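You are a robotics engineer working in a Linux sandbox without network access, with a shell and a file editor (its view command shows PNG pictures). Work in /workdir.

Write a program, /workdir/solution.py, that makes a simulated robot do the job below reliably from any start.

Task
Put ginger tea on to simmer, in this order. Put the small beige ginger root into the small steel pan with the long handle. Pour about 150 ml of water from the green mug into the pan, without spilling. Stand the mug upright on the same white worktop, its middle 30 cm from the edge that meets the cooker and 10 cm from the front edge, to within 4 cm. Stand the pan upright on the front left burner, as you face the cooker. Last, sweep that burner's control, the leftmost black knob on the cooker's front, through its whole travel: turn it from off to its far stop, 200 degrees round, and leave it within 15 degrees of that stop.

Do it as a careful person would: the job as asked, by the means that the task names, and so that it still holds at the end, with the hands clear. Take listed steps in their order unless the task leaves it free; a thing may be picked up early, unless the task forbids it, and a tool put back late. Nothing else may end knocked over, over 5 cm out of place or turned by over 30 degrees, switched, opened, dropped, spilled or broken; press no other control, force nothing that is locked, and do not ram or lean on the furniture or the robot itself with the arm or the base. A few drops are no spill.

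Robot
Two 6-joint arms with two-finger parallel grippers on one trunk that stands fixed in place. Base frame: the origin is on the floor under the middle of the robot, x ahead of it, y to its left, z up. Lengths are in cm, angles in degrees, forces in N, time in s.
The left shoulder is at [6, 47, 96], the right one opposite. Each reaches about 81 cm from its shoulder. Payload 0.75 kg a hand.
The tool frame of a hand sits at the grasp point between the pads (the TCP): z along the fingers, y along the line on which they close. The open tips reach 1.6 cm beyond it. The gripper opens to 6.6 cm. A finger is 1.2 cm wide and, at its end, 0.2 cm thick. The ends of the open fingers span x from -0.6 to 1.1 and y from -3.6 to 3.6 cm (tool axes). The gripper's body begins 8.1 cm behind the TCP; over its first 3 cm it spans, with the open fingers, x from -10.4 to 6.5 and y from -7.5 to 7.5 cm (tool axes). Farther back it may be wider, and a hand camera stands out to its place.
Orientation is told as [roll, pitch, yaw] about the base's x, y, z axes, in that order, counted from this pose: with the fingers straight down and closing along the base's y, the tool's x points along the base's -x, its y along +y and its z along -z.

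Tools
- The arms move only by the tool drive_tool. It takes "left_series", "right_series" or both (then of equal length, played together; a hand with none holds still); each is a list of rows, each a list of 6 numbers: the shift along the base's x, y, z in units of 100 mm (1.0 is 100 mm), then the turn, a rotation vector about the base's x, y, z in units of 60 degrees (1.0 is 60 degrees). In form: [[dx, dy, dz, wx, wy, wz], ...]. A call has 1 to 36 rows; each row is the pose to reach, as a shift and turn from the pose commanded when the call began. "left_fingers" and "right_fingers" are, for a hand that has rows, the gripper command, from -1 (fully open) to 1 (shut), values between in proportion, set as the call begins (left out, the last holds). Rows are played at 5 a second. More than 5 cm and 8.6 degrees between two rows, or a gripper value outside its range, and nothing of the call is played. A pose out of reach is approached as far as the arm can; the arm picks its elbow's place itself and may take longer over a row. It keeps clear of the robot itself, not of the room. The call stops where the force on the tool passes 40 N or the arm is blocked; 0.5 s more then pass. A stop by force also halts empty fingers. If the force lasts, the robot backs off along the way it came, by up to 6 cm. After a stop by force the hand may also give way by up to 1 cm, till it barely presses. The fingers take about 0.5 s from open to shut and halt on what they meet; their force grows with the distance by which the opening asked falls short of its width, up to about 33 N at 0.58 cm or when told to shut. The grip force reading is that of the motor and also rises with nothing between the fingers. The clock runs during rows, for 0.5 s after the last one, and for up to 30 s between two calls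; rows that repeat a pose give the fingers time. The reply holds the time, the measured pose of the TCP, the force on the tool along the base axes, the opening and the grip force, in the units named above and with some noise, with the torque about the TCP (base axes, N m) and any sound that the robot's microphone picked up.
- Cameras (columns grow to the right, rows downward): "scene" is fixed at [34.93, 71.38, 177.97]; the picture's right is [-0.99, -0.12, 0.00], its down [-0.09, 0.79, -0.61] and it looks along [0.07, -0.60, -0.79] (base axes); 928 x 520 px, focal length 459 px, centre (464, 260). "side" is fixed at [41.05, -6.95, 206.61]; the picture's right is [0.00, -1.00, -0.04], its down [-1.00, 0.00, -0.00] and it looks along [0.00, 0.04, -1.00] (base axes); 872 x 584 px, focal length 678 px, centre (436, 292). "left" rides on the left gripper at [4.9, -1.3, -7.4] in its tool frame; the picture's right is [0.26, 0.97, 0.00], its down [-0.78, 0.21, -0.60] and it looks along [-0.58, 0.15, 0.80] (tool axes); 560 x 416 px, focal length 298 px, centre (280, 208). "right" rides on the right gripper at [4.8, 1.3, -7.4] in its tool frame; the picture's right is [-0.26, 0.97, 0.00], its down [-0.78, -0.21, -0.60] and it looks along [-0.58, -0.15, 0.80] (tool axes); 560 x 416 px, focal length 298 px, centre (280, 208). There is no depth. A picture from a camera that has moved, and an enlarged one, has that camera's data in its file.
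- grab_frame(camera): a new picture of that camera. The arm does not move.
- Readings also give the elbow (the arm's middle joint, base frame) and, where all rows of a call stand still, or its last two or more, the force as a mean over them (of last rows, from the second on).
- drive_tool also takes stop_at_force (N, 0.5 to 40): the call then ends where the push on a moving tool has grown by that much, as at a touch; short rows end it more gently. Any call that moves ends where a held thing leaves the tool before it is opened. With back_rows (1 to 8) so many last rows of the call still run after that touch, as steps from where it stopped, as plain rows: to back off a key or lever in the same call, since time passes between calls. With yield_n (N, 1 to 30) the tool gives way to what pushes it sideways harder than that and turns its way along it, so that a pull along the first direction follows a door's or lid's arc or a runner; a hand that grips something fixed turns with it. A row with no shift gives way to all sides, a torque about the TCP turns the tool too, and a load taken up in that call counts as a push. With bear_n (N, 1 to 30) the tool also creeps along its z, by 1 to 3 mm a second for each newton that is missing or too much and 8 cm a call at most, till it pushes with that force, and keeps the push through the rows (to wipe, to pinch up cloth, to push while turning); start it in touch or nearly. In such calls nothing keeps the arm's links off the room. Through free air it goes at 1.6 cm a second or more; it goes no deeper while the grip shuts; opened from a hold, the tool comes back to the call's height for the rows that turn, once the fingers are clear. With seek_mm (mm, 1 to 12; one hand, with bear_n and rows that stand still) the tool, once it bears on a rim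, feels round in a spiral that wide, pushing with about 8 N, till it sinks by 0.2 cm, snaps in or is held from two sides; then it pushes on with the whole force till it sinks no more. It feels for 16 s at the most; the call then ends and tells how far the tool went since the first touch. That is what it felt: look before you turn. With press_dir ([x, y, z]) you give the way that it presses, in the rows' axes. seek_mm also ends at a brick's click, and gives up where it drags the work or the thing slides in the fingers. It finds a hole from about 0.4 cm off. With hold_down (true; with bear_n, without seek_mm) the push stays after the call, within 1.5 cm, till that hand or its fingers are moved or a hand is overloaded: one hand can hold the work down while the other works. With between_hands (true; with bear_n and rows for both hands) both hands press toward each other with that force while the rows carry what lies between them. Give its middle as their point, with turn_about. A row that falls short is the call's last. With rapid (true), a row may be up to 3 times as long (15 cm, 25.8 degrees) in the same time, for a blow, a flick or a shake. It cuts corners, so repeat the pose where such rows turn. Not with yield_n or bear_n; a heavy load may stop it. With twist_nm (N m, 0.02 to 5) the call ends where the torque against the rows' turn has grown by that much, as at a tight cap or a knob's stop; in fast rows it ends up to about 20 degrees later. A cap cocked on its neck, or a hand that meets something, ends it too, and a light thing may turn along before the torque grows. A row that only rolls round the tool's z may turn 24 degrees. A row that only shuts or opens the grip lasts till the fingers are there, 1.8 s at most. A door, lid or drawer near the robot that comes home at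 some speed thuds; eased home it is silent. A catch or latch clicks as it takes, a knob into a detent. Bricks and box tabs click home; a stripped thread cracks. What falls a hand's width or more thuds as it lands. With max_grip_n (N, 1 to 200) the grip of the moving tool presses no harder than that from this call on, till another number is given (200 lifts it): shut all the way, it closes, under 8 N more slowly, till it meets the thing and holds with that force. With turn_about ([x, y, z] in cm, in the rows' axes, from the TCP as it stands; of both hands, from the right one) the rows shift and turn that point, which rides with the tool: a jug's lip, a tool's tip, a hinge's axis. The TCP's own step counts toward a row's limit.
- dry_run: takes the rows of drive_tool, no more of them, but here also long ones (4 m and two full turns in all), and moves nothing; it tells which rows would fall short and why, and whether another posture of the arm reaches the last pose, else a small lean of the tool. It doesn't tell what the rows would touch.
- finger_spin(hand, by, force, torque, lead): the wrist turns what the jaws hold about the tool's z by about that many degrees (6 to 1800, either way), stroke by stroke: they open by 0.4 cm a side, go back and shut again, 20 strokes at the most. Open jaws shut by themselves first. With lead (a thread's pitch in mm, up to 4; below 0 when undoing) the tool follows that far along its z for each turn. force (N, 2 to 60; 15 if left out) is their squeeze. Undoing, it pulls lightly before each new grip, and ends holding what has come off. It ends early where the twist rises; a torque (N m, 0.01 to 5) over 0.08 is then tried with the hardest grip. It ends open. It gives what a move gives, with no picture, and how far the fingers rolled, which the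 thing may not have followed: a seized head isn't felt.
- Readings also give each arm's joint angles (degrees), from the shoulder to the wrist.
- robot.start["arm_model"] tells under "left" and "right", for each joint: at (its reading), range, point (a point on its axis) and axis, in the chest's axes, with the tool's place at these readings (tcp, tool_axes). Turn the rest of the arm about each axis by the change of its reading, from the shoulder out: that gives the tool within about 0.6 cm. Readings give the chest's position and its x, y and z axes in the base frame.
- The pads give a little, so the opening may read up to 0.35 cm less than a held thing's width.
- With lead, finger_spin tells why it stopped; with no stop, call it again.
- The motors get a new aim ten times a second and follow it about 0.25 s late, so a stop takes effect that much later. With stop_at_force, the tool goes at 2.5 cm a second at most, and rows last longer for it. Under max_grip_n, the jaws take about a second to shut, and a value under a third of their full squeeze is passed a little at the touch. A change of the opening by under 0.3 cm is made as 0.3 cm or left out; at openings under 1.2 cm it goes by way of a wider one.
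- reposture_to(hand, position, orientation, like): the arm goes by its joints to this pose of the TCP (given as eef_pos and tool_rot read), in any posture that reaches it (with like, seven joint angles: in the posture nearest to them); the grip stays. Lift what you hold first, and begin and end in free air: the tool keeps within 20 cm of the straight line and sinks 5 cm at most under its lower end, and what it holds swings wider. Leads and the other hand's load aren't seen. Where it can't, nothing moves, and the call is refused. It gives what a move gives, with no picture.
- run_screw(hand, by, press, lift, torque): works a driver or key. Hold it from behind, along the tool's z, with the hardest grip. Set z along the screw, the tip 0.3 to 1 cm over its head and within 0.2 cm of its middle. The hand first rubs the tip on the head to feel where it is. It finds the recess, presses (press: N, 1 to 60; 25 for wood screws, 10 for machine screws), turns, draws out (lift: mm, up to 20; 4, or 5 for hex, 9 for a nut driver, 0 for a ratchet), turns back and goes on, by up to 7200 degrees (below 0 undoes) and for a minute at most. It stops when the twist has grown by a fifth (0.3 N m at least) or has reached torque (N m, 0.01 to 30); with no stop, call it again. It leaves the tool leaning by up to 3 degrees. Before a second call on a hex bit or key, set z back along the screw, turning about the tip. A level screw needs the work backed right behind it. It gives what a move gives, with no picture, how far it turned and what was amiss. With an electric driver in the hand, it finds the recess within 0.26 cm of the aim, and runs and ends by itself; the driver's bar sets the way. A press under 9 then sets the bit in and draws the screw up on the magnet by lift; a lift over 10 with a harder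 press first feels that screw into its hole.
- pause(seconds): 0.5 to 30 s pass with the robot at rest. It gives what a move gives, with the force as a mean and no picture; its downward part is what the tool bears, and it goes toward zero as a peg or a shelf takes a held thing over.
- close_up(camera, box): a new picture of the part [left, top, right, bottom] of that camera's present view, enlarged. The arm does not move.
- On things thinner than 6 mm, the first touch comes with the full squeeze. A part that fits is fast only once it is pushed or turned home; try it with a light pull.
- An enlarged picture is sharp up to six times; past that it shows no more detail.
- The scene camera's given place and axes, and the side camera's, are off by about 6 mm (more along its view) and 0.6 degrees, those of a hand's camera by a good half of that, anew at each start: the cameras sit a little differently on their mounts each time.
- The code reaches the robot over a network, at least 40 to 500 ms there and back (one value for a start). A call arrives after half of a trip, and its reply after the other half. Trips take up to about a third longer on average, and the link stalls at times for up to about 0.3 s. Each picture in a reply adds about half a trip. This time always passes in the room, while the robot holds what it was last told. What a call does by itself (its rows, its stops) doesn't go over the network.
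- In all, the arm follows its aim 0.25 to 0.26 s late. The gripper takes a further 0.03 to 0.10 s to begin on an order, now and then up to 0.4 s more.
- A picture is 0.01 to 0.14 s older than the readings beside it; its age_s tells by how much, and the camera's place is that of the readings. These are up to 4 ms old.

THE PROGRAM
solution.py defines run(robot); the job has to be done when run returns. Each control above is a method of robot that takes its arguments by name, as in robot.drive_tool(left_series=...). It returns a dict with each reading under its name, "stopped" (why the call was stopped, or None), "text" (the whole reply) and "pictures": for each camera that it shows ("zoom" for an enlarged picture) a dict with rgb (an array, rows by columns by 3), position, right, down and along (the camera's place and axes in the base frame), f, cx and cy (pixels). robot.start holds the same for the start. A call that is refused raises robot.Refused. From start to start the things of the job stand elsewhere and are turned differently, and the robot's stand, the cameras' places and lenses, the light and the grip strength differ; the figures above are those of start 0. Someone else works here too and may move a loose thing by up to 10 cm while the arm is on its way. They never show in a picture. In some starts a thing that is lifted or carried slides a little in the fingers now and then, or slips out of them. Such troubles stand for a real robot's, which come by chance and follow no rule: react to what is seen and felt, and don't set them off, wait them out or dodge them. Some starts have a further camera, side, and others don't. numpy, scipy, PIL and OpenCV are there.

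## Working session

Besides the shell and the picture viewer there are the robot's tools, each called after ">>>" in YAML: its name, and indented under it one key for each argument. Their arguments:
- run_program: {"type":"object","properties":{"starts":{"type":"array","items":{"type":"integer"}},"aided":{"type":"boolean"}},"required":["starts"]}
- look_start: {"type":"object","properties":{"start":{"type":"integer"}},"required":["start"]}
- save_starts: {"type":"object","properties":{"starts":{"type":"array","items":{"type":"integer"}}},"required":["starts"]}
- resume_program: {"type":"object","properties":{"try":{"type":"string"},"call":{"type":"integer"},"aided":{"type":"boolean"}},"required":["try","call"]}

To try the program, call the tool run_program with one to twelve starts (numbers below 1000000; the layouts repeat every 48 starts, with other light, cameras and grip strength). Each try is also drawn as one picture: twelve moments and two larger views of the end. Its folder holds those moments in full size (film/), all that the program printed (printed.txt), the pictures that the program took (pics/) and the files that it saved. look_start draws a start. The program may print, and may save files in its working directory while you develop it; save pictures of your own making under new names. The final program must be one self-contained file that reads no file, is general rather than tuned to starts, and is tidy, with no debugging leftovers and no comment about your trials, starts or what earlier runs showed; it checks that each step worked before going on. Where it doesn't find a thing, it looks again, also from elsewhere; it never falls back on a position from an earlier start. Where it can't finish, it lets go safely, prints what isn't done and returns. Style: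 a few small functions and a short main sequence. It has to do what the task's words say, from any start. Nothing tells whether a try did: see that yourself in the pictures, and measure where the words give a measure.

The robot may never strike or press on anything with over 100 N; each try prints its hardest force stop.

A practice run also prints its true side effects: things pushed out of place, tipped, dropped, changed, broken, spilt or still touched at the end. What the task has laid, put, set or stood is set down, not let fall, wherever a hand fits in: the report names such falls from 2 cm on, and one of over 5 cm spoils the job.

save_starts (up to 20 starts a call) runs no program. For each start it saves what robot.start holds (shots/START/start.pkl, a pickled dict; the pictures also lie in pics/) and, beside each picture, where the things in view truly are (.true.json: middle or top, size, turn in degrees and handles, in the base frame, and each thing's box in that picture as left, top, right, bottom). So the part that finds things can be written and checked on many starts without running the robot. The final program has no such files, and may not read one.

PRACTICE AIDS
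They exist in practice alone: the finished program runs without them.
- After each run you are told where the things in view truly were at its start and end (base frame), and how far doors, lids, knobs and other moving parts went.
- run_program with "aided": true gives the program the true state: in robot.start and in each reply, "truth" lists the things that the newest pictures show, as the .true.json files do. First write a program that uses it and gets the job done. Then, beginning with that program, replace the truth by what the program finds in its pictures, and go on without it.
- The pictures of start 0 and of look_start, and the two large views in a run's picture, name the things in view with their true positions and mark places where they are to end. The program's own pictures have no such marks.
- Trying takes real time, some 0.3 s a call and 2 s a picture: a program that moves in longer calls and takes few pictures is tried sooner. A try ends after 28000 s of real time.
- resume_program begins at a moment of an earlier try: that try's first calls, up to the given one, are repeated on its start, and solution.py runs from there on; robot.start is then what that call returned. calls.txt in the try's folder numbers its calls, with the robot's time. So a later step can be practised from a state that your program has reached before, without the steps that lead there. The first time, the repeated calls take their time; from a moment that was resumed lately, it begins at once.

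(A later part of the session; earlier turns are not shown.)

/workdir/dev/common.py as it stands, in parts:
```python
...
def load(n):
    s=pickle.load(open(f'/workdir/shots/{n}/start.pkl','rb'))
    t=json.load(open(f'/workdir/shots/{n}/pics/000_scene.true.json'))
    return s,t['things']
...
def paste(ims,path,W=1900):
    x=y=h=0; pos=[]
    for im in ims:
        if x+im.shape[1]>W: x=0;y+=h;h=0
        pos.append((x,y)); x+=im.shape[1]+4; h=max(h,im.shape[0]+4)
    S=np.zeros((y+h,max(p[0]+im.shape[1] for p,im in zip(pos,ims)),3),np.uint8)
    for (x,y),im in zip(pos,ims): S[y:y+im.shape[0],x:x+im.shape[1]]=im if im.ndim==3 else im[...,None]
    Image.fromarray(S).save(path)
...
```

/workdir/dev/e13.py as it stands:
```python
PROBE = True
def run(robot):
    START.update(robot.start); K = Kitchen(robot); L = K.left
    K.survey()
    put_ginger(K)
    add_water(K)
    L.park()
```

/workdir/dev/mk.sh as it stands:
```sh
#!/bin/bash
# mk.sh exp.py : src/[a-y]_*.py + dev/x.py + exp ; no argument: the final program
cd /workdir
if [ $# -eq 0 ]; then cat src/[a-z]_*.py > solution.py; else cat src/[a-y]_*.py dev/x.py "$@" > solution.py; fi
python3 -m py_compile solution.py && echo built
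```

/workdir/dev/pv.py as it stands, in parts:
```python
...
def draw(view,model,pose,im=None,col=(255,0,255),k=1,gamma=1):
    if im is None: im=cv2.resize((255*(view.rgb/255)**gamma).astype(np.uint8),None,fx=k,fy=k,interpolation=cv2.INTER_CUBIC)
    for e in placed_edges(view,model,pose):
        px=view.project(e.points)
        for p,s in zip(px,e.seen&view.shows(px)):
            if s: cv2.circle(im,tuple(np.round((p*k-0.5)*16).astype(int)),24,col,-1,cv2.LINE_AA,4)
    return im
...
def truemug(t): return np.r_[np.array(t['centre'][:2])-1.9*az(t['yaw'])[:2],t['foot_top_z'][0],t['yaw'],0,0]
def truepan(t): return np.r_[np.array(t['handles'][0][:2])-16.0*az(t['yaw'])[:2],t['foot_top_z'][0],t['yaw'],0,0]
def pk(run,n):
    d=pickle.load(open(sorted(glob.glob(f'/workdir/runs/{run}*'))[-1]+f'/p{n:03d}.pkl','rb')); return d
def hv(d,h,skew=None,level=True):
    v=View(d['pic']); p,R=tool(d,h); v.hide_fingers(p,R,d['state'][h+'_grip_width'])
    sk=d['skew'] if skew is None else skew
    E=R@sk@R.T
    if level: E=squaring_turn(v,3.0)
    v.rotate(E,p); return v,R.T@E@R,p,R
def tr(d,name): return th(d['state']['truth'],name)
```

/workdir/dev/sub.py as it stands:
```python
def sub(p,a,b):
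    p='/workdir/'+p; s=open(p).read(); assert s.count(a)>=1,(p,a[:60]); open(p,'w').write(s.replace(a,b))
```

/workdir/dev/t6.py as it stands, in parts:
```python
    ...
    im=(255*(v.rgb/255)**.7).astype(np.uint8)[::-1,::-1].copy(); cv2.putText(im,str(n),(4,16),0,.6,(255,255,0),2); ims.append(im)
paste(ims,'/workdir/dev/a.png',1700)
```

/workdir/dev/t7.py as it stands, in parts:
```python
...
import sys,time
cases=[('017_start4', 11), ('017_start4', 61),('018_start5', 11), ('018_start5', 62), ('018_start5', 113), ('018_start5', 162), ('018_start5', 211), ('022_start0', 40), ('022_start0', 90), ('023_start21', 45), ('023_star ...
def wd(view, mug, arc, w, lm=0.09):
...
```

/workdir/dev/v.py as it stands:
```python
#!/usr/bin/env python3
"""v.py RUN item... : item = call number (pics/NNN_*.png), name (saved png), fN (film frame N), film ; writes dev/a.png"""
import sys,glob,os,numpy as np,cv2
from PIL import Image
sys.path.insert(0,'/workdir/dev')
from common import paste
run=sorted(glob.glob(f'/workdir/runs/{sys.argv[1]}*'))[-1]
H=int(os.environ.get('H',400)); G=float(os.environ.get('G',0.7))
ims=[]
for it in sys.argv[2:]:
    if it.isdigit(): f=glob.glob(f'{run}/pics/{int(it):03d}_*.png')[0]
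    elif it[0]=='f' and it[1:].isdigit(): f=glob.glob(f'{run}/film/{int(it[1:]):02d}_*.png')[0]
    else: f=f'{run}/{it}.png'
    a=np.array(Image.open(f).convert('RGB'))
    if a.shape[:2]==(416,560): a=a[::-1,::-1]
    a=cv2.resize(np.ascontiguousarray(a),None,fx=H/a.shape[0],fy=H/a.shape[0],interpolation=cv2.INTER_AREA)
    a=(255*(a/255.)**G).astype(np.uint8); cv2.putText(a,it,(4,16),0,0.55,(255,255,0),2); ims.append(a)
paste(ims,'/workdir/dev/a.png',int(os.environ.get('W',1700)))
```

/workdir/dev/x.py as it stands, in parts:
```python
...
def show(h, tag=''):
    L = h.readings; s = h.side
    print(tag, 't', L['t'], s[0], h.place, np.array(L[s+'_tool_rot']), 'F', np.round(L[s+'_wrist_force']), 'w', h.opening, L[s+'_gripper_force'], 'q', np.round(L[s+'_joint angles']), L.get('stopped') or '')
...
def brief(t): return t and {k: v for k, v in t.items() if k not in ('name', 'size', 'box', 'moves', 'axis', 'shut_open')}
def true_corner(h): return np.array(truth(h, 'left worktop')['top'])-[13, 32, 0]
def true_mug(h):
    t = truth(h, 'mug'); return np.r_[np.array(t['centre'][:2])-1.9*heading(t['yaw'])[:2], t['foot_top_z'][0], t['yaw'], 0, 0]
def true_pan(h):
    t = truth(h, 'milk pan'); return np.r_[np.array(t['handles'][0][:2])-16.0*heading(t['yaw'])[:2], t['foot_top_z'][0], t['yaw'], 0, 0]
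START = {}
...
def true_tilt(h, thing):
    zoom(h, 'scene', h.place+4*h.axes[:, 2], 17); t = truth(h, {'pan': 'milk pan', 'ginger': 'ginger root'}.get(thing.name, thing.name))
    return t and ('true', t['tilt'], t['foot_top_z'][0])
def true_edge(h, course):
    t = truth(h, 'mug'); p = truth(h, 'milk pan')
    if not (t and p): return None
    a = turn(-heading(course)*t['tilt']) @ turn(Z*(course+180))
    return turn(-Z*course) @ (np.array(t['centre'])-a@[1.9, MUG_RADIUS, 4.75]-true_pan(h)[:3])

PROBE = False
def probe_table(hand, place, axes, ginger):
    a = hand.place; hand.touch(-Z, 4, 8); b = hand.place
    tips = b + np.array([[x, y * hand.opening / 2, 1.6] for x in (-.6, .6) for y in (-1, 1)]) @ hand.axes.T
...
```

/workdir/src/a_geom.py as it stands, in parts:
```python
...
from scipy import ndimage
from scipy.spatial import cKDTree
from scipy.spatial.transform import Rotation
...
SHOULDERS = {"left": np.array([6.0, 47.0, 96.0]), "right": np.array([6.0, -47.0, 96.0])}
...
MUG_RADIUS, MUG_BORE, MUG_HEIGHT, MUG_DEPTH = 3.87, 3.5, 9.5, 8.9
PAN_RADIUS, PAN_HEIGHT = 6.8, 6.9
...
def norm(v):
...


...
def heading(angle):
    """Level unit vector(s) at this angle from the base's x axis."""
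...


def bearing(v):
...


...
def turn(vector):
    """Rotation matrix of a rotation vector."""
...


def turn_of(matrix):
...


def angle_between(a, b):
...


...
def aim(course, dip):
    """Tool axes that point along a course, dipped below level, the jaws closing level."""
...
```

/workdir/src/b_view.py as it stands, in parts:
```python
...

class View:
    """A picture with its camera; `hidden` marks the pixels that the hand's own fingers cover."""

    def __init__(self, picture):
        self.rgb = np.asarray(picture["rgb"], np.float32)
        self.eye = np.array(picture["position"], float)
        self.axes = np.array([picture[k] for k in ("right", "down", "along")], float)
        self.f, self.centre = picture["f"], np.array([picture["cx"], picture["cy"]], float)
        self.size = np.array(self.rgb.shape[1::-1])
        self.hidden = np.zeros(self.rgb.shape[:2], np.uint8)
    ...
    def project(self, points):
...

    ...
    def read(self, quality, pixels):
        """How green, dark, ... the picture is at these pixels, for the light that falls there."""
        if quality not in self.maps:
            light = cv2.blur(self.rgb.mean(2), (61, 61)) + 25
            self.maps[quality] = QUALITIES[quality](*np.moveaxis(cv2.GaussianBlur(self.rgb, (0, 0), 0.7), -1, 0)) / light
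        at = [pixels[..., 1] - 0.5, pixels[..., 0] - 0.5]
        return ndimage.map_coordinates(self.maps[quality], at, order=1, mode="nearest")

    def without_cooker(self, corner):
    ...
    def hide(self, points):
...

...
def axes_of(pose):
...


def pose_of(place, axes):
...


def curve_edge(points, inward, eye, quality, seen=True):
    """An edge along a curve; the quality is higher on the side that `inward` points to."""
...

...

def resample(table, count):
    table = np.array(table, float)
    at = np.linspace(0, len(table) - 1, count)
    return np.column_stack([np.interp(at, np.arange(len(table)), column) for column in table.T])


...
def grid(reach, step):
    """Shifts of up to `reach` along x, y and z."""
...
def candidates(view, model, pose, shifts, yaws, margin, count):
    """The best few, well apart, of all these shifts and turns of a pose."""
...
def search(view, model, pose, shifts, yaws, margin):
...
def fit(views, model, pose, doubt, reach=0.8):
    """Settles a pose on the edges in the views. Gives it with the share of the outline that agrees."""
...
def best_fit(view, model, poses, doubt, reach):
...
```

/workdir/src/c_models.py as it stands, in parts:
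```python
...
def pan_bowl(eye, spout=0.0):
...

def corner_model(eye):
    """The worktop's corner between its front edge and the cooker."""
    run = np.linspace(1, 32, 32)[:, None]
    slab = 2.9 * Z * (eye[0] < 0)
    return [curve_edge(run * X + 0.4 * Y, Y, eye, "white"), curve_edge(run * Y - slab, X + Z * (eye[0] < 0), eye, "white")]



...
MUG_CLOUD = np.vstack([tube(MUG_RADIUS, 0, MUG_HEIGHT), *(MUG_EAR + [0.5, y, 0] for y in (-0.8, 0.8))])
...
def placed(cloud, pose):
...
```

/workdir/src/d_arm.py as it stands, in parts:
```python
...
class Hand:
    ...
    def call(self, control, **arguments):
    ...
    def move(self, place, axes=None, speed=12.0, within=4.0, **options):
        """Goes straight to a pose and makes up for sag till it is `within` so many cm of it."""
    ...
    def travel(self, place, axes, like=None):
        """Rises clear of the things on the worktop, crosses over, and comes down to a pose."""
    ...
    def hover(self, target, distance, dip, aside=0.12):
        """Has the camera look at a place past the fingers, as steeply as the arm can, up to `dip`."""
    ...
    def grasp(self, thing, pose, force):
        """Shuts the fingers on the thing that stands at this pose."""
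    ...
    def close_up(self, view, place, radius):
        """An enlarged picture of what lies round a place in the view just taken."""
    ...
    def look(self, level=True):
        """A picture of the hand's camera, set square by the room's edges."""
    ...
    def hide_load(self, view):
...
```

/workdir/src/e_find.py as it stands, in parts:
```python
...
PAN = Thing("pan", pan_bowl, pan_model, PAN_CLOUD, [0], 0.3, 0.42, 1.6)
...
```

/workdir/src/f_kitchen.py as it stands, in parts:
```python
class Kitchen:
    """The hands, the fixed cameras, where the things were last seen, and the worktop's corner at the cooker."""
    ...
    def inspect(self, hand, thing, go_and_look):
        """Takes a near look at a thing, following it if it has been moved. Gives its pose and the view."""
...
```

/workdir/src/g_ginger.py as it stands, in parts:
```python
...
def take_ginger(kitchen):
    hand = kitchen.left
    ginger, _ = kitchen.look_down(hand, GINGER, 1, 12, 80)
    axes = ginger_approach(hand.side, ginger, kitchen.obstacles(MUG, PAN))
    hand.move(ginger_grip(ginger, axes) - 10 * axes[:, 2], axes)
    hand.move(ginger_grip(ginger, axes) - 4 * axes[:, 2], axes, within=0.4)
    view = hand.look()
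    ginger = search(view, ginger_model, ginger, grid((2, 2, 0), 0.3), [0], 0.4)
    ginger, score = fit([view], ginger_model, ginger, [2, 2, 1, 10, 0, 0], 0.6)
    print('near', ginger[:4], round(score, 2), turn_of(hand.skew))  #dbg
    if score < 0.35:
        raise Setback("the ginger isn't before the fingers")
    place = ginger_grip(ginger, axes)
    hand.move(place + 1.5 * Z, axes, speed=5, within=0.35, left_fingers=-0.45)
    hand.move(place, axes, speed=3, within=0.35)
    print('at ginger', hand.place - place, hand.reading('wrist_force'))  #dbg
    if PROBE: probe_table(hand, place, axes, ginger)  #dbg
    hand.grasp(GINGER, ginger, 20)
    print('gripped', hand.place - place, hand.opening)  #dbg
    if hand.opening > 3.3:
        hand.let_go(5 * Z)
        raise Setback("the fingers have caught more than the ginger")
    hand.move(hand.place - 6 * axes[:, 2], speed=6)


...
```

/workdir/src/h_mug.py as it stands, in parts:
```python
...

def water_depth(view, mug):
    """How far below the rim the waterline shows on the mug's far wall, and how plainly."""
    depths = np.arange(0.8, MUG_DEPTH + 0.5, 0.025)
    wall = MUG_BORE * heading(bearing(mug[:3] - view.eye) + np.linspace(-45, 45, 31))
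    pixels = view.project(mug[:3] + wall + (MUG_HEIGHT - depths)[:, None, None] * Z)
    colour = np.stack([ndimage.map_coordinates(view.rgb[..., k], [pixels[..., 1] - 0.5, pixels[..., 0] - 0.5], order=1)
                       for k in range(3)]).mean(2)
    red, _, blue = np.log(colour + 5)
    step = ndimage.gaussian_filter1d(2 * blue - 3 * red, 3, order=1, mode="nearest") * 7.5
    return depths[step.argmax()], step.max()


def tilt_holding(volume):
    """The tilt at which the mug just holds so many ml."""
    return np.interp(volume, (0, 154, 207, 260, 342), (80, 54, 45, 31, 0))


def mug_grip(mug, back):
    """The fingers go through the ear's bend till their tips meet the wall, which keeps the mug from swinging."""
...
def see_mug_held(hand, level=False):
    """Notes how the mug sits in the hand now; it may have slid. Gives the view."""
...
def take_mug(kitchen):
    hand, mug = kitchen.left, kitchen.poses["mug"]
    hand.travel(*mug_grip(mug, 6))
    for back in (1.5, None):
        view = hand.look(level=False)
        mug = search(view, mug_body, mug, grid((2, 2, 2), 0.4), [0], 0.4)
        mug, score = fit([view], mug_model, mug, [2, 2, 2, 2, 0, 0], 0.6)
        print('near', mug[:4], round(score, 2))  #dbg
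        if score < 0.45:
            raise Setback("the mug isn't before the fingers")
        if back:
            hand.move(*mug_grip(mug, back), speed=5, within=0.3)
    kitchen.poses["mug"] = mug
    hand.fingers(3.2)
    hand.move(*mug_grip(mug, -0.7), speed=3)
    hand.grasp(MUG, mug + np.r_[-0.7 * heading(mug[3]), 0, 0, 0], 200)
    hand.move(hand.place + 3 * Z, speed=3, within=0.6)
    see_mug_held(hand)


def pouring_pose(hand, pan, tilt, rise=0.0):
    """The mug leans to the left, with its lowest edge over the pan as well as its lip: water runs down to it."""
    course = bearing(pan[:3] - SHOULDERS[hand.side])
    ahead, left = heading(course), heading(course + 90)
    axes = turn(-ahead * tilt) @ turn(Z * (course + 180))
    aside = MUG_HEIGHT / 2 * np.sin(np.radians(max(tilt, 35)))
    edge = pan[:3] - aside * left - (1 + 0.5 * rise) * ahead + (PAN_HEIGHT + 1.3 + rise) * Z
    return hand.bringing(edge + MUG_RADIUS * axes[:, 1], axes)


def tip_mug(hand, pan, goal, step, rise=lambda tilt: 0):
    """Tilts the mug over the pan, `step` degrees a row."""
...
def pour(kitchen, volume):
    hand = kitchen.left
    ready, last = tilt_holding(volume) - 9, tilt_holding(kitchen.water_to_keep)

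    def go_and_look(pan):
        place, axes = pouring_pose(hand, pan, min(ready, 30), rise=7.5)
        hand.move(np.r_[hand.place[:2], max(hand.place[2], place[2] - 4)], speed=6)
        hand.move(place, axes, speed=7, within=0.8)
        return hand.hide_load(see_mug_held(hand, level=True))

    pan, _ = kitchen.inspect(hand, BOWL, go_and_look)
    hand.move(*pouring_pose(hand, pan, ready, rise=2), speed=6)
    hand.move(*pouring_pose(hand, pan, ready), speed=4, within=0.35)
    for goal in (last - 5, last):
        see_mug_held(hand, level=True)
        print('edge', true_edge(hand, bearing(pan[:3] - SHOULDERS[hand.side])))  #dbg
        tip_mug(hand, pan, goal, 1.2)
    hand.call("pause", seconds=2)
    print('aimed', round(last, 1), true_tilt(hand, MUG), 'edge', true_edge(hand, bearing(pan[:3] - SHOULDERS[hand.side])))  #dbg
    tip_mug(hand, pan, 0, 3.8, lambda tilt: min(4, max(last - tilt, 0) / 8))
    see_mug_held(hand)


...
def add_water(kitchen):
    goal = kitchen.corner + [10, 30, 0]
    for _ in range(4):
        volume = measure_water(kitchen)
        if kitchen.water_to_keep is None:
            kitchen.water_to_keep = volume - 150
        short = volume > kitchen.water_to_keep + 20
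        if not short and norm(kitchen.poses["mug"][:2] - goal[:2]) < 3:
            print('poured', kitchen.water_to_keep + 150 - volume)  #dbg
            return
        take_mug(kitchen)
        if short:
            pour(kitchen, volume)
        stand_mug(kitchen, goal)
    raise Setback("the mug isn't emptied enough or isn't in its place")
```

```bash
cd /workdir; cat > dev/t8.py <<'E'
from pv import *
np.set_printoptions(precision=2,suppress=True,linewidth=200)
ims=[]
for run in ['020_start0','020_start6','022_start0','023_start21','023_start6']:
    R_=sorted(glob.glob(f'/workdir/runs/{run}*'))[-1]
    ds=[(int(f[-7:-4]),pickle.load(open(f,'rb'))) for f in sorted(glob.glob(R_+'/p[0-9]*.pkl'))]
    for (n,d),(m,e) in zip(ds,ds[1:]):
        if d['cam']!='left' or e['cam']!='zoom' or not 0.5<d['state']['left_grip_width']<1.7: continue
        t=tr(e,'mug'); tp=tr(e,'milk pan')
        if not t or not tp or t['tilt']<25: continue
        v,sk,p,R=hv(d,'left'); A=R@sk
        # nominal hold
        pl,ax=mug_grip(np.zeros(6),0); hold=(ax.T@(-pl),ax.T)
        pose=pose_of(p+A@hold[0],A@hold[1])
        mug,s=fit([v],mug_model,pose,[.6,.6,.6,4,6,6],.7); mug[3]+=bearing((p-mug[:3])@axes_of(mug))
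        v.hide(placed(1.08*MUG_CLOUD,mug))
        P=truepan(tp); course=bearing(P[:3]-SHOULDERS['left'])
        a=turn(-heading(course)*t['tilt'])@turn(Z*(course+180))
        te=turn(-Z*course)@(np.array(t['centre'])-a@[1.9,MUG_RADIUS,4.75]-P[:3])
        edge=mug[:3]-MUG_RADIUS*axes_of(mug)[:,1]
        c=candidates(v,pan_bowl,P+np.r_[0,0,.7,0,0,0],grid((1.5,1.5,1.2),.3),[0],.2,3)
        pan,sc=best_fit(v,pan_bowl,c,[1,1,1,0,0,0],.5)
        print(run,n,t['tilt'],'true',te,'seen-true',turn(-Z*course)@(edge-pan[:3])-te,round(sc,2),'pan err',turn(-Z*course)@(pan[:3]-P[:3]))
        im=draw(v,pan_bowl,pan,gamma=.7)[::-1,::-1].copy(); cv2.putText(im,f'{run} {n}',(4,16),0,.6,(255,255,0),2); ims.append(cv2.resize(im,None,fx=.75,fy=.75,interpolation=cv2.INTER_AREA))
paste(ims[:16],'/workdir/dev/a.png',1700)
E
cd dev; python3 t8.py
```

```text
020_start0 66 30 true [-4.54 -3.2  16.35] seen-true [ 0.1   0.07 -0.51] 0.57 pan err [-0.47  0.06  1.16]
020_start0 73 38 true [-0.29 -3.44  7.77] seen-true [-0.15  0.07 -0.42] 0.52 pan err [-0.2   0.36  1.12]
022_start0 59 30 true [-4.97 -3.59 16.05] seen-true [ 0.4  -0.02 -0.55] 0.48 pan err [-0.57  0.04  1.17]
022_start0 66 37 true [ 0.01 -3.35  7.18] seen-true [-0.08 -0.05 -0.35] 0.44 pan err [-0.28  0.28  1.01]
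022_start0 69 68 true [-0.18 -5.34  8.63] seen-true [-0.44  0.26  0.1 ] 0.24 pan err [0.2  0.57 0.87]
022_start0 72 73 true [-0.43 -5.61  8.21] seen-true [-0.59 -0.6   1.55] 0.26 pan err [ 0.49  1.42 -0.47]
023_start21 64 31 true [-4.42 -2.34 17.24] seen-true [-0.07  0.02 -0.75] 0.57 pan err [-0.43 -0.28  0.72]
023_start21 68 40 true [-0.97 -2.44  9.07] seen-true [-0.12 -0.03 -0.28] 0.41 pan err [-0.53 -0.72  0.09]
023_start21 71 67 true [-0.63 -3.76  9.68] seen-true [ 0.31 -0.44 -0.66] 0.27 pan err [-1.04 -0.59  0.02]
023_start21 109 31 true [-4.97 -2.58 16.74] seen-true [ 0.53  0.01 -1.93] 0.35 pan err [-1.09  0.06  1.98]
023_start21 115 59 true [-0.5  -3.03  9.94] seen-true [-0.18 -0.19 -0.42] 0.34 pan err [-0.61 -0.64 -0.15]
023_start21 118 68 true [-0.28 -3.15 10.93] seen-true [ 0.01 -0.18 -0.46] 0.36 pan err [-0.64 -0.75 -0.23]
023_start6 62 30 true [-4.92 -3.13 15.35] seen-true [-0.04 -0.09 -0.46] 0.54 pan err [-0.34  0.65  1.11]
023_start6 69 37 true [-0.45 -3.    7.88] seen-true [ 0.01 -0.07 -0.32] 0.43 pan err [-0.08  1.16  1.12]
023_start6 72 66 true [-1.15 -5.15  9.33] seen-true [ 0.25 -0.   -0.49] 0.2 pan err [-0.11  1.67  1.93]
```

View /workdir/dev/a.png

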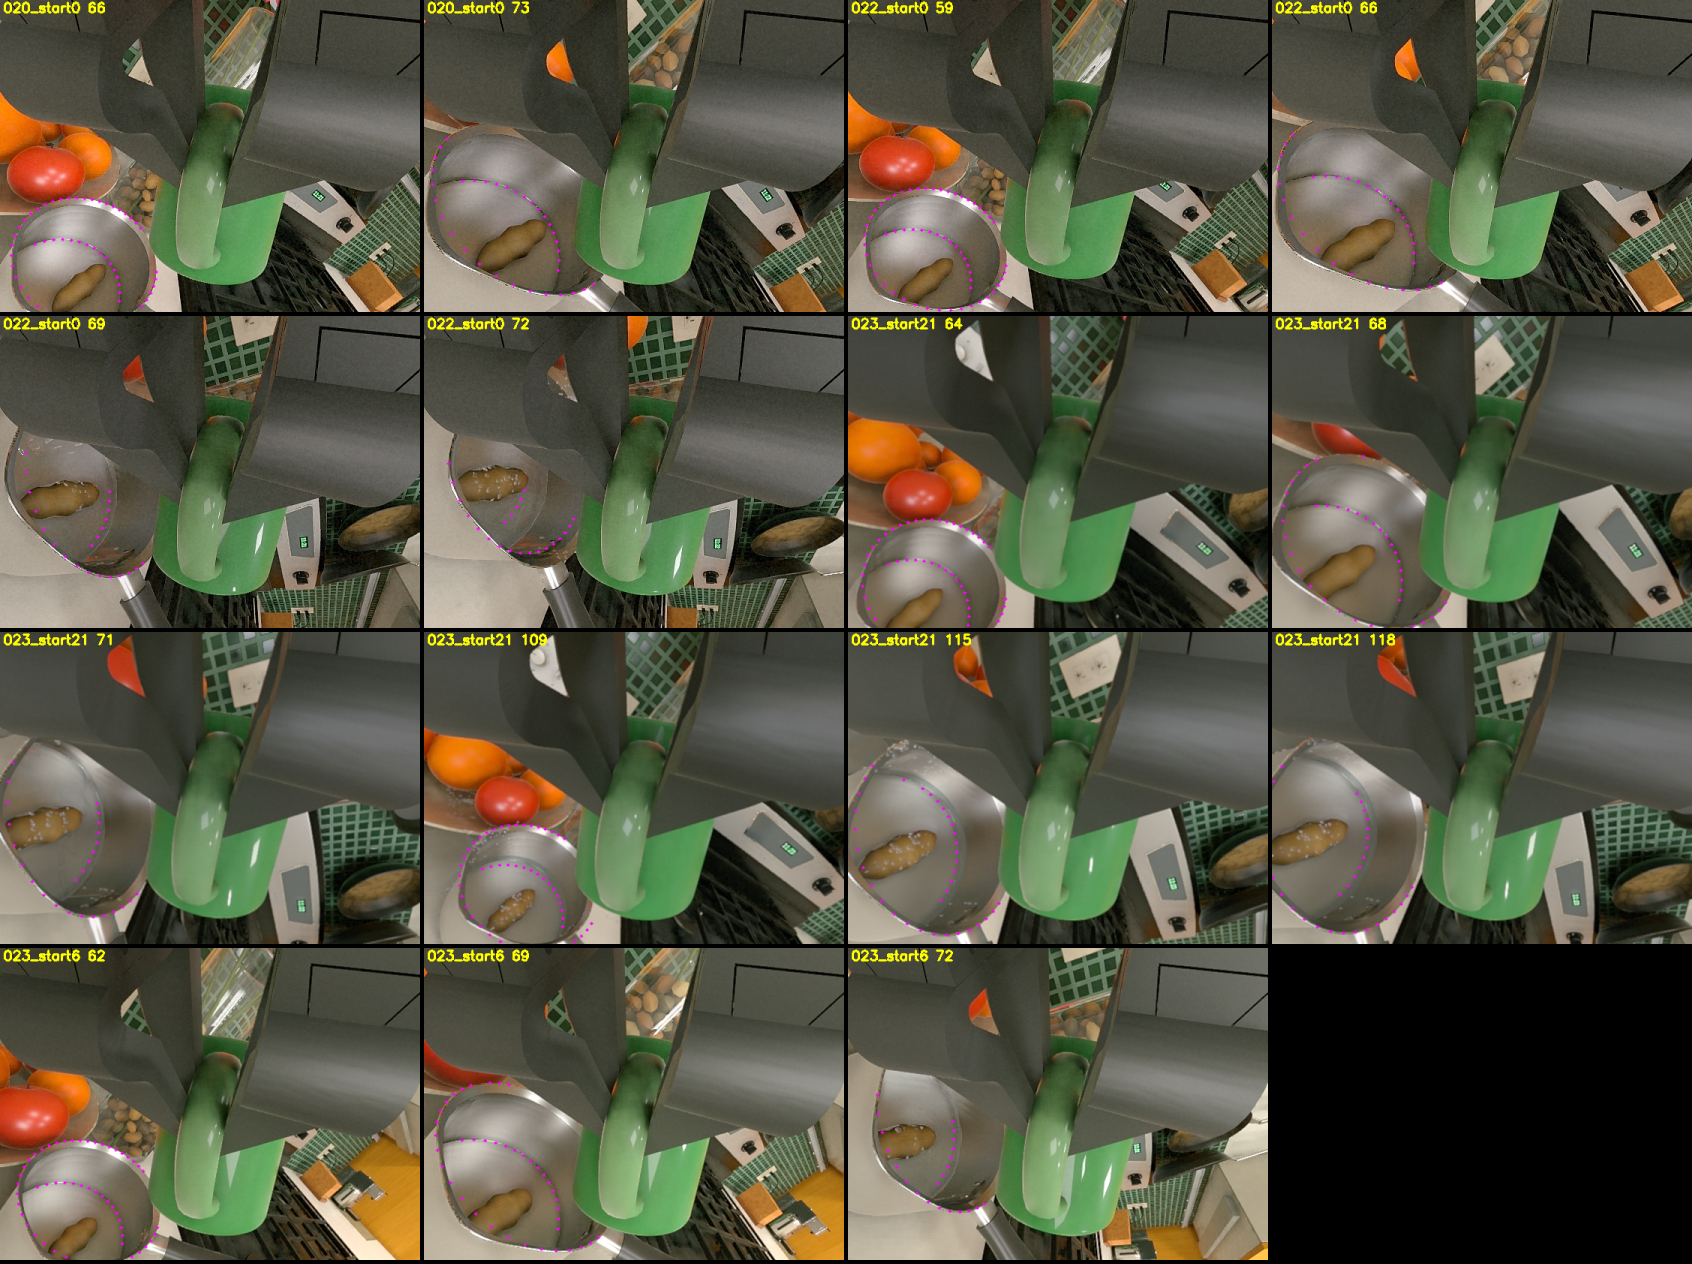

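```bash
cd /workdir
python3 - <<'E'
import sys; sys.path.insert(0,'dev')
from sub import sub
s=open('src/h_mug.py').read()
a=s.index('def water_depth'); b=s.index('def tilt_holding')
s=s[:a]+'''def water_depth(view, mug):
    """How far below the rim the bluish waterline shows on the mug's far wall, and how plainly."""
    red, _, blue = np.moveaxis(np.log(view.rgb + 5), -1, 0)
    depths = np.arange(0.8, MUG_DEPTH + 0.5, 0.025)
    rim = mug[:3] + MUG_HEIGHT * Z + MUG_BORE * heading(bearing(mug[:3] - view.eye) + np.linspace(-85, 85, 41))

    def strongest_step(lean):
        tint = sample(2 * blue - 3 * red, view.project(rim + depths[:, None, None] * (lean - Z))).mean(1)
        step = ndimage.gaussian_filter1d(tint, 3, order=1, mode="nearest") * 7.5
        return depths[step.argmax()], step.max() * np.exp(-0.5 * (norm(lean) / 0.12) ** 2)
    return max(map(strongest_step, grid((0.085, 0.085, 0), 0.01)), key=lambda found: found[1])


'''+s[b:]
open('src/h_mug.py','w').write(s)
sub('src/b_view.py','''        at = [pixels[..., 1] - 0.5, pixels[..., 0] - 0.5]
        return ndimage.map_coordinates(self.maps[quality], at, order=1, mode="nearest")
''','''        return sample(self.maps[quality], pixels)
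''')
sub('src/b_view.py','''class View:
''','''def sample(image, pixels):
    return ndimage.map_coordinates(image, [pixels[..., 1] - 0.5, pixels[..., 0] - 0.5], order=1, mode="nearest")


class View:
''')
sub('src/h_mug.py','''        mug, score = fit([view], mug_model, mug, [2, 2, 2, 2, 0, 0], 0.6)
        print('near', mug[:4], round(score, 2))  #dbg
        if score < 0.45:''','''        mug, score = fit([view], mug_model, mug, [2, 2, 2, 2, 0, 0], 0.6)
        print('near', mug[:4], round(score, 2))  #dbg
        if score < 0.35:''')
sub('src/h_mug.py','''    aside = MUG_HEIGHT / 2 * np.sin(np.radians(max(tilt, 35)))
    edge = pan[:3] - aside * left - (1 + 0.5 * rise) * ahead + (PAN_HEIGHT + 1.3 + rise) * Z''','''    aside = MUG_HEIGHT / 2 * np.sin(np.radians(max(tilt, 30))) + 0.7
    edge = pan[:3] - aside * left - (0.5 + 0.55 * rise) * ahead + (PAN_HEIGHT + 0.8 + rise) * Z''')
sub('src/h_mug.py','''        place, axes = pouring_pose(hand, pan, min(ready, 30), rise=7.5)''','''        place, axes = pouring_pose(hand, pan, min(ready, 30), rise=8)''')
sub('src/h_mug.py','''    hand.move(*pouring_pose(hand, pan, ready, rise=2), speed=6)
    hand.move(*pouring_pose(hand, pan, ready), speed=4, within=0.35)
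    for goal in (last - 5, last):
        see_mug_held(hand, level=True)
        print('edge', true_edge(hand, bearing(pan[:3] - SHOULDERS[hand.side])))  #dbg
        tip_mug(hand, pan, goal, 1.2)
''','''    hand.move(*pouring_pose(hand, pan, ready, rise=2.5), speed=6)
    hand.move(*pouring_pose(hand, pan, ready, rise=0.5), speed=4, within=0.5)
    for goal in ((ready + last) / 2, last - 5, last):
        seen, score = fit([hand.hide_load(see_mug_held(hand, level=True))], pan_bowl, pan, [0.4, 0.4, 0.3, 0, 0, 0], 0.7)
        print('edge', true_edge(hand, bearing(pan[:3] - SHOULDERS[hand.side])), 'refit', seen[:3] - pan[:3], round(score, 2))  #dbg
        pan = seen if score > 0.25 else pan
        tip_mug(hand, pan, goal, 1.0)
''')
sub('src/h_mug.py','short = volume > kitchen.water_to_keep + 20','short = volume > kitchen.water_to_keep + 30')
sub('src/g_ginger.py','''    if PROBE: probe_table(hand, place, axes, ginger)  #dbg
''','')
E
sed -i '/^PROBE = False/,$d' dev/x.py; sed -i '/^PROBE/d' dev/e13.py
cat > dev/t9.py <<'E'
from pv import *
np.set_printoptions(precision=2,suppress=True,linewidth=200)
cases=[('017_start4', 11), ('017_start4', 61),('018_start5', 11), ('018_start5', 62), ('018_start5', 113), ('018_start5', 162), ('018_start5', 211), ('022_start0', 40), ('022_start0', 90), ('023_start21', 45), ('023_start21', 90), ('023_start21', 137), ('023_start6', 42), ('023_start6', 93)]
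for run,n in cases:
    d,e=pk(run,n),pk(run,n+1)
    v,sk,p,R=hv(d,'left'); z,_,_,_=hv(e,'left',skew=sk,level=False)
    m=truemug(tr(d,'mug'))
    m=search(v,mug_body,m,grid((2,2,2),.4),[0],.4)
    m,s=fit([v],mug_model,m,[2,2,2,5,0,0],.6)
    m,s=fit([v,z],mug_model,m,[1,1,1,5,0,0],.3)
    print(run,n,np.array(water_depth(z,m)),end='; ')
E
cd dev; python3 t9.py; cd ..; tail -5 runs/023_start6/calls.txt; tail -3 runs/022_start0/calls.txt
```

```text
017_start4 11 [3.55 0.46]; 017_start4 61 [7.95 0.3 ]; 018_start5 11 [3.6 0.4]; 018_start5 62 [4.83 0.33]; 018_start5 113 [5.75 0.28]; 018_start5 162 [6.73 0.26]; 018_start5 211 [7.65 0.24]; 022_start0 40 [3.65 0.43]; 022_start0 90 [8.28 0.3 ]; 023_start21 45 [3.9  0.39]; 023_start21 90 [7.98 0.24]; 023_start21 137 [6.75 0.19]; 023_start6 42 [3.65 0.4 ]; 023_start6 93 [7.75 0.25]; 92 143.8 s drive_tool
93 144.1 s grab_frame
94 145.6 s close_up
95 147.8 s reposture_to
96 148.9 s drive_tool
91 152.0 s close_up
92 154.4 s reposture_to
93 155.7 s drive_tool
```

```bash
cd /workdir; cat > src/i_pan.py <<'E'


# ---------------------------------------------------------------- the pan

def pan_grip(pan, dip, back=0.0, radius=14.3):
    """The fingers lie along the handle, whose end passes between the gripper's body and its camera."""
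    axes = aim(pan[3] + 180, dip)
    return pan[:3] + radius * heading(pan[3]) + (7.0 + 0.28 * (radius - 14.3)) * Z - back * axes[:, 2], axes
E
cat > dev/e14.py <<'E'
def resumed(robot):
    robot.start.setdefault('pictures', {})
    K = Kitchen(robot); K.cameras = ['scene']
    r = K.left.call('grab_frame', camera='scene'); START['pictures'] = dict(r['pictures'])
    K.corner = true_corner(K.left); K.poses['pan'] = true_pan(K.left); K.poses['mug'] = true_mug(K.left)
    return K
def run(robot):
    K = resumed(robot); H = K.right
    b = K.corner + [15.5, -17.5, 2]
    H.hover(b, 22, 80); v = H.look(); H.close_up(v, b, 12); show(H, 'burner')
    print([ (t['name'], brief(t)) for t in H.readings['truth'] if 'urner' in t['name'] and 'front left' in t['name']])
    pan = K.poses['pan']
    def go(pan):
        p, a = pan_grip(pan, 50, 12); H.travel(p, a); return H.look()
    pan, _ = K.inspect(H, PAN, go)
    for back in (7, 3):
        H.move(*pan_grip(pan, 30, back), speed=6, within=0.4)
        view = H.look(back > 5)
        pan, sc = fit([view], pan_model, pan, [1, 1, 1, 5, 0, 0], 0.8)
        print(back, pan[:4], round(sc, 2), turn_of(H.skew))
    H.move(*pan_grip(pan, 30), speed=4, within=0.4); show(H, 'at'); H.look(False)
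    H.grasp(PAN, pan, 200); show(H, 'grip'); H.look(False)
    p0 = H.place
    for dz in (3, 7, 10):
        H.move(p0 + dz * Z, speed=4, within=1); show(H, 'lift'); print(true_tilt(H, PAN)); H.look(False)
    H.call('pause', seconds=5); print(true_tilt(H, PAN))
E
dev/mk.sh dev/e14.py
```

```text
built
```

>>> resume_program:
  try: "023_start6"
  call: 96
  aided: true

```text
start 6: the program ran to its end; ended at 188 s after 32 calls; force stops 0; side effects: milk pan is still touched; picture: runs/024_start6/film.png
truly, at the start (base frame, cm): ginger root middle [34.6, -10.2, 92.4], turned 92.0 degrees; milk pan middle [51.9, -8.2, 96.3], turned -125.0 degrees; mug middle [38.4, 2.9, 96.1], turned 150.0 degrees; left worktop top [44.0, 13.0, 91.4], turned -90.0 degrees; front left ring top [46.5, -36.5, 94.6], turned -90.0 degrees; front left knob middle [26.8, -32.9, 85.3], turned to 0.0 degrees (shut 0.0, open 200.0); burner cap middle [46.5, -36.5, 92.7], turned -90.0 degrees; pink gerbera middle [71.2, -11.4, 115.6], turned -90.0 degrees; back left knob middle [26.8, -44.0, 85.3], turned to 0.0 degrees (shut 0.0, open 200.0)
truly, at the end (base frame, cm): ginger root middle [55.0, -1.6, 100.4], turned 133.0 degrees; milk pan middle [51.6, -7.8, 105.6], turned -123.0 degrees; mug middle [39.8, 11.0, 96.1], turned 132.0 degrees; left worktop top [44.0, 13.0, 91.4], turned -90.0 degrees; front left ring top [46.5, -36.5, 94.6], turned -90.0 degrees; front left knob middle [26.8, -32.9, 85.3], turned to 0.0 degrees (shut 0.0, open 200.0); tall glass vase middle [74.5, -10.2, 110.6], turned -90.0 degrees; apple middle [65.5, 5.2, 97.5], turned -104.0 degrees; burner cap middle [46.5, -36.5, 92.7], turned -90.0 degrees; pink gerbera middle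 [71.2, -11.4, 115.6], turned -90.0 degrees; orange middle [72.4, 2.7, 97.7], turned -91.0 degrees; pink gerbera middle [71.4, -6.3, 115.3], turned -90.0 degrees; left hob grate middle [58.1, -39.4, 92.7], turned -90.0 degrees; orange middle [68.3, 12.4, 98.3], turned -51.0 degrees; cream gerbera middle [73.7, -14.9, 115.6], turned -90.0 degrees; burner cap middle [71.5, -36.5, 92.7], turned -90.0 degrees
truly, parts that move: front left knob turns from 0 (shut) to 200 (open) degrees: 0 at the start, 0 to 0 on the way, 0 at the end; back left knob turns from 0 (shut) to 200 (open) degrees: 0 at the start, 0 to 0 on the way, 0 at the end; back right knob turns from 0 (shut) to 200 (open) degrees: 0 at the start, 0 to 0 on the way, 0 at the end; utensil drawer slides from 0 (shut) to 400 (open) mm: 0 at the start, 0 to 0 on the way, 0 at the end
burner t 151.8 r [ 39.96 -35.37 114.65] [  0.  -10.1  14.7] F [-12.  -5. -10.] w 6.6 0.0 q [19. -5.  0. 79. -1. 95.  4.] 
[]
inspect pan [  56.48   -2.09   90.61 -124.66] 0.55 [ 0.19 -2.81 -2.23]
7 [  55.88   -1.92   90.82 -125.93] 0.14 [ 2.49 -1.16 -2.14]
3 [  55.67   -1.53   90.97 -124.92] 0.16 [ 2.49 -1.16 -2.14]
at t 164.7 r [ 47.51 -13.26  98.15] [  6.3 -59.1  50.5] F [-14. -10.   3.] w 6.6 0.1 q [ 31.  12.   0. 110.  85.  23. -96.] 
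grip t 167.8 r [ 47.65 -13.16  98.11] [  5.8 -59.1  51. ] F [-5. -8.  6.] w 2.76 23.6 q [ 31.  12.   0. 109.  85.  23. -96.] 
lift t 174.5 r [ 47.86 -12.92 102.57] [  4.2 -61.1  52.3] F [12.  8. -2.] w 2.76 24.3 q [ 31.   9.   0. 106.  74.  24. -84.] 
('true', 13, 91.1)
lift t 178.6 r [ 47.57 -13.09 104.59] [  4.5 -60.2  52.7] F [  1.   1. -16.] w 2.76 24.2 q [ 31.   7.   0. 104.  64.  26. -73.] 
('true', 15, 92.9)
lift t 181.4 r [ 47.94 -13.01 108.13] [  4.2 -60.2  52.8] F [ -0.   3. -15.] w 2.76 23.2 q [ 31.   6.   0.  98.  53.  30. -61.] 
('true', 14, 96.7)
('true', 14, 97.3)
```

```bash
cd /workdir; ls runs/024_start6/pics; ls runs/024_start6/*.pkl | xargs -n1 basename | tr '\n' ' '
```

```text
122_scene.json
122_scene.png
125_right.json
125_right.png
126_zoom.json
126_zoom.png
129_right.json
129_right.png
132_right.json
132_right.png
135_right.json
135_right.png
137_right.json
137_right.png
140_right.json
140_right.png
145_zoom.json
145_zoom.png
146_right.json
146_right.png
150_zoom.json
150_zoom.png
151_right.json
151_right.png
153_zoom.json
153_zoom.png
154_right.json
154_right.png
157_zoom.json
157_zoom.png
p001.pkl p004.pkl p005.pkl p008.pkl p010.pkl p013.pkl p015.pkl p017.pkl p022.pkl p023.pkl p026.pkl p027.pkl p029.pkl p030.pkl p032.pkl 
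```

```bash
cd /workdir; python3 dev/v.py 024_start6 125 126 129 132 135 137 140 154 157
```

```text
(no output)
```

View /workdir/dev/a.png

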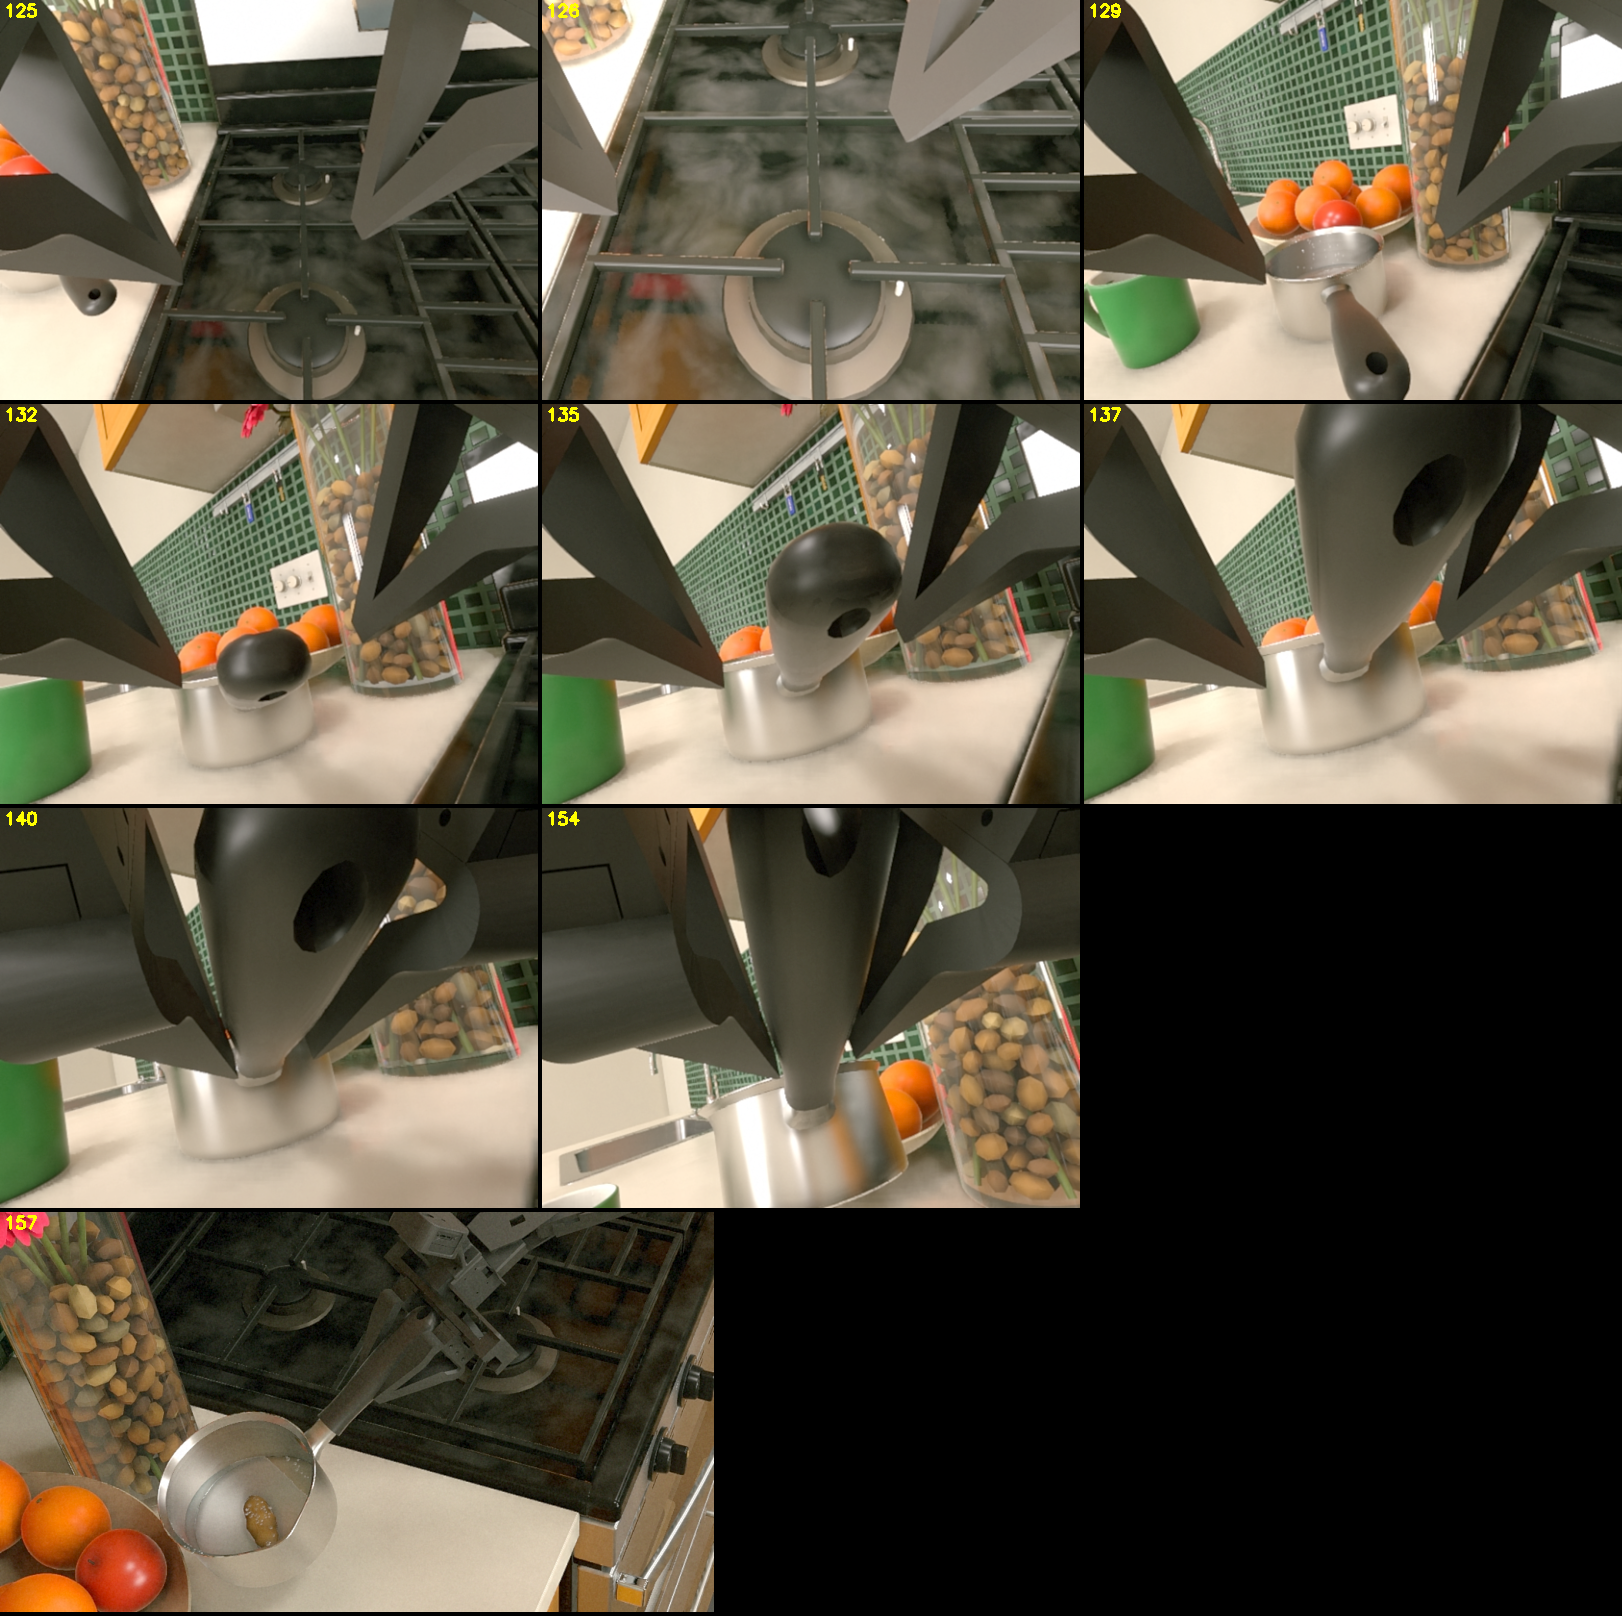

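```bash
cd /workdir; python3 - <<'E'
import sys; sys.path.insert(0,'dev')
from sub import sub
sub('src/a_geom.py','from scipy.spatial import cKDTree','from scipy.spatial import ConvexHull, cKDTree')
sub('src/b_view.py','''def resample(table, count):''','''def hull_edge(points, eye, quality):
    """The outline of a convex body."""
    sight = aim(bearing(points.mean(0) - eye), angle_between(Z, points.mean(0) - eye) - 90)
    local = (points - eye) @ sight
    flat = local[:, :2] / np.maximum(local[:, 2:], 0.5)
    corners = ConvexHull(flat).vertices
    corners = np.r_[corners, corners[0]]
    length = np.r_[0, np.cumsum(norm(np.diff(flat[corners], axis=0)))]
    at = np.linspace(0, length[-1], 48, endpoint=False)
    outline = np.column_stack([np.interp(at, length, column) for column in points[corners].T])
    return curve_edge(outline, points.mean(0) - outline, eye, quality)


def resample(table, count):''')
sub('src/c_models.py','''def corner_model(eye):''','''def burner_model(eye):
    """The pale ring round a burner's cap."""
    around = heading(np.arange(0, 360, 6))
    return [curve_edge(5.6 * around, -around, eye, "white"), curve_edge(3.85 * around + 1.3 * Z, around, eye, "white")]


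def corner_model(eye):''')
E
cat > dev/t10.py <<'E'
from pv import *
np.set_printoptions(precision=2,suppress=True,linewidth=200)
run='024_start6'
G=resample([(9.2,5.4,1.0,0.8),(11, 5.95, 1.15,.9), (13, 6.5, 1.33,1), (15, 7.1, 1.48,1.05),(17, 7.65, 1.52,1.1), (19, 8.2, 1.5,1.1), (20.3, 8.55, 1.35,1.0),(21.2,8.8,.95,.7),(21.7,8.95,.3,.2)],9)
ar=heading(np.arange(0,360,15))
H=np.vstack([np.array([r,0,z])+w*ar[:,:1]*Y+d*ar[:,1:2]*(Z*.963-X*.27) for r,z,w,d in G])
def hm(eye): return [hull_edge(H,eye,'dark')]
def pm(eye): return hm(eye)+(pan_bowl(eye,.85) if eye[2]>11 else [])
ims=[]
P=true_=truepan(tr(pk(run,1),'milk pan')); print(P)
for n in (8,10,13,15):
    d=pk(run,n); v,sk,p,R=hv(d,'right',level=n<11)
    q=search(v,pm,P,grid((1.5,1.5,1.5),.3),[0],.2)
    q,s=fit([v],pm,q,[1,1,1,2,0,0],.5); print(n,q[:4],round(s,2),turn_of(sk))
    im=draw(v,pm,q,gamma=.7); im=draw(v,lambda e:pan_bowl(e,.85),q,im,(0,255,255)); ims.append(im[::-1,::-1].copy())
d=pk(run,4); v,sk,p,R=hv(d,'right')
B=np.r_[46.5,-36.5,91,0,0,0]
q=search(v,burner_model,B,grid((4,4,1.5),.4),[0],.3); q,s=fit([v],burner_model,q,[2,2,2,0,0,0],.5); print(q,s,turn_of(sk))
ims.append(draw(v,burner_model,q,gamma=.6)[::-1,::-1].copy())
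z,_,_,_=hv(pk(run,5),'right',skew=sk,level=False); ims.append(draw(z,burner_model,q,gamma=.7)[::-1,::-1].copy())
paste(ims,'/workdir/dev/a.png',1700)
E
cd dev; python3 t10.py
```

```text
[  56.05   -2.04   91.4  -124.      0.      0.  ]
8 [  56.33   -2.21   90.68 -124.2 ] 0.57 [ 0.19 -2.81 -2.23]
10 [  55.83   -1.66   91.26 -124.3 ] 0.51 [ 2.49 -1.16 -2.14]
13 [  56.12   -0.97   91.48 -124.  ] 0.4 [ 2.49 -1.16 -2.14]
15 [  55.15   -1.02   89.87 -123.72] 0.23 [ 2.49 -1.16 -2.14]
[ 46.05 -36.76  92.28   0.     0.     0.  ] 0.4101097239523291 [-1.99 -2.28 -3.41]
```

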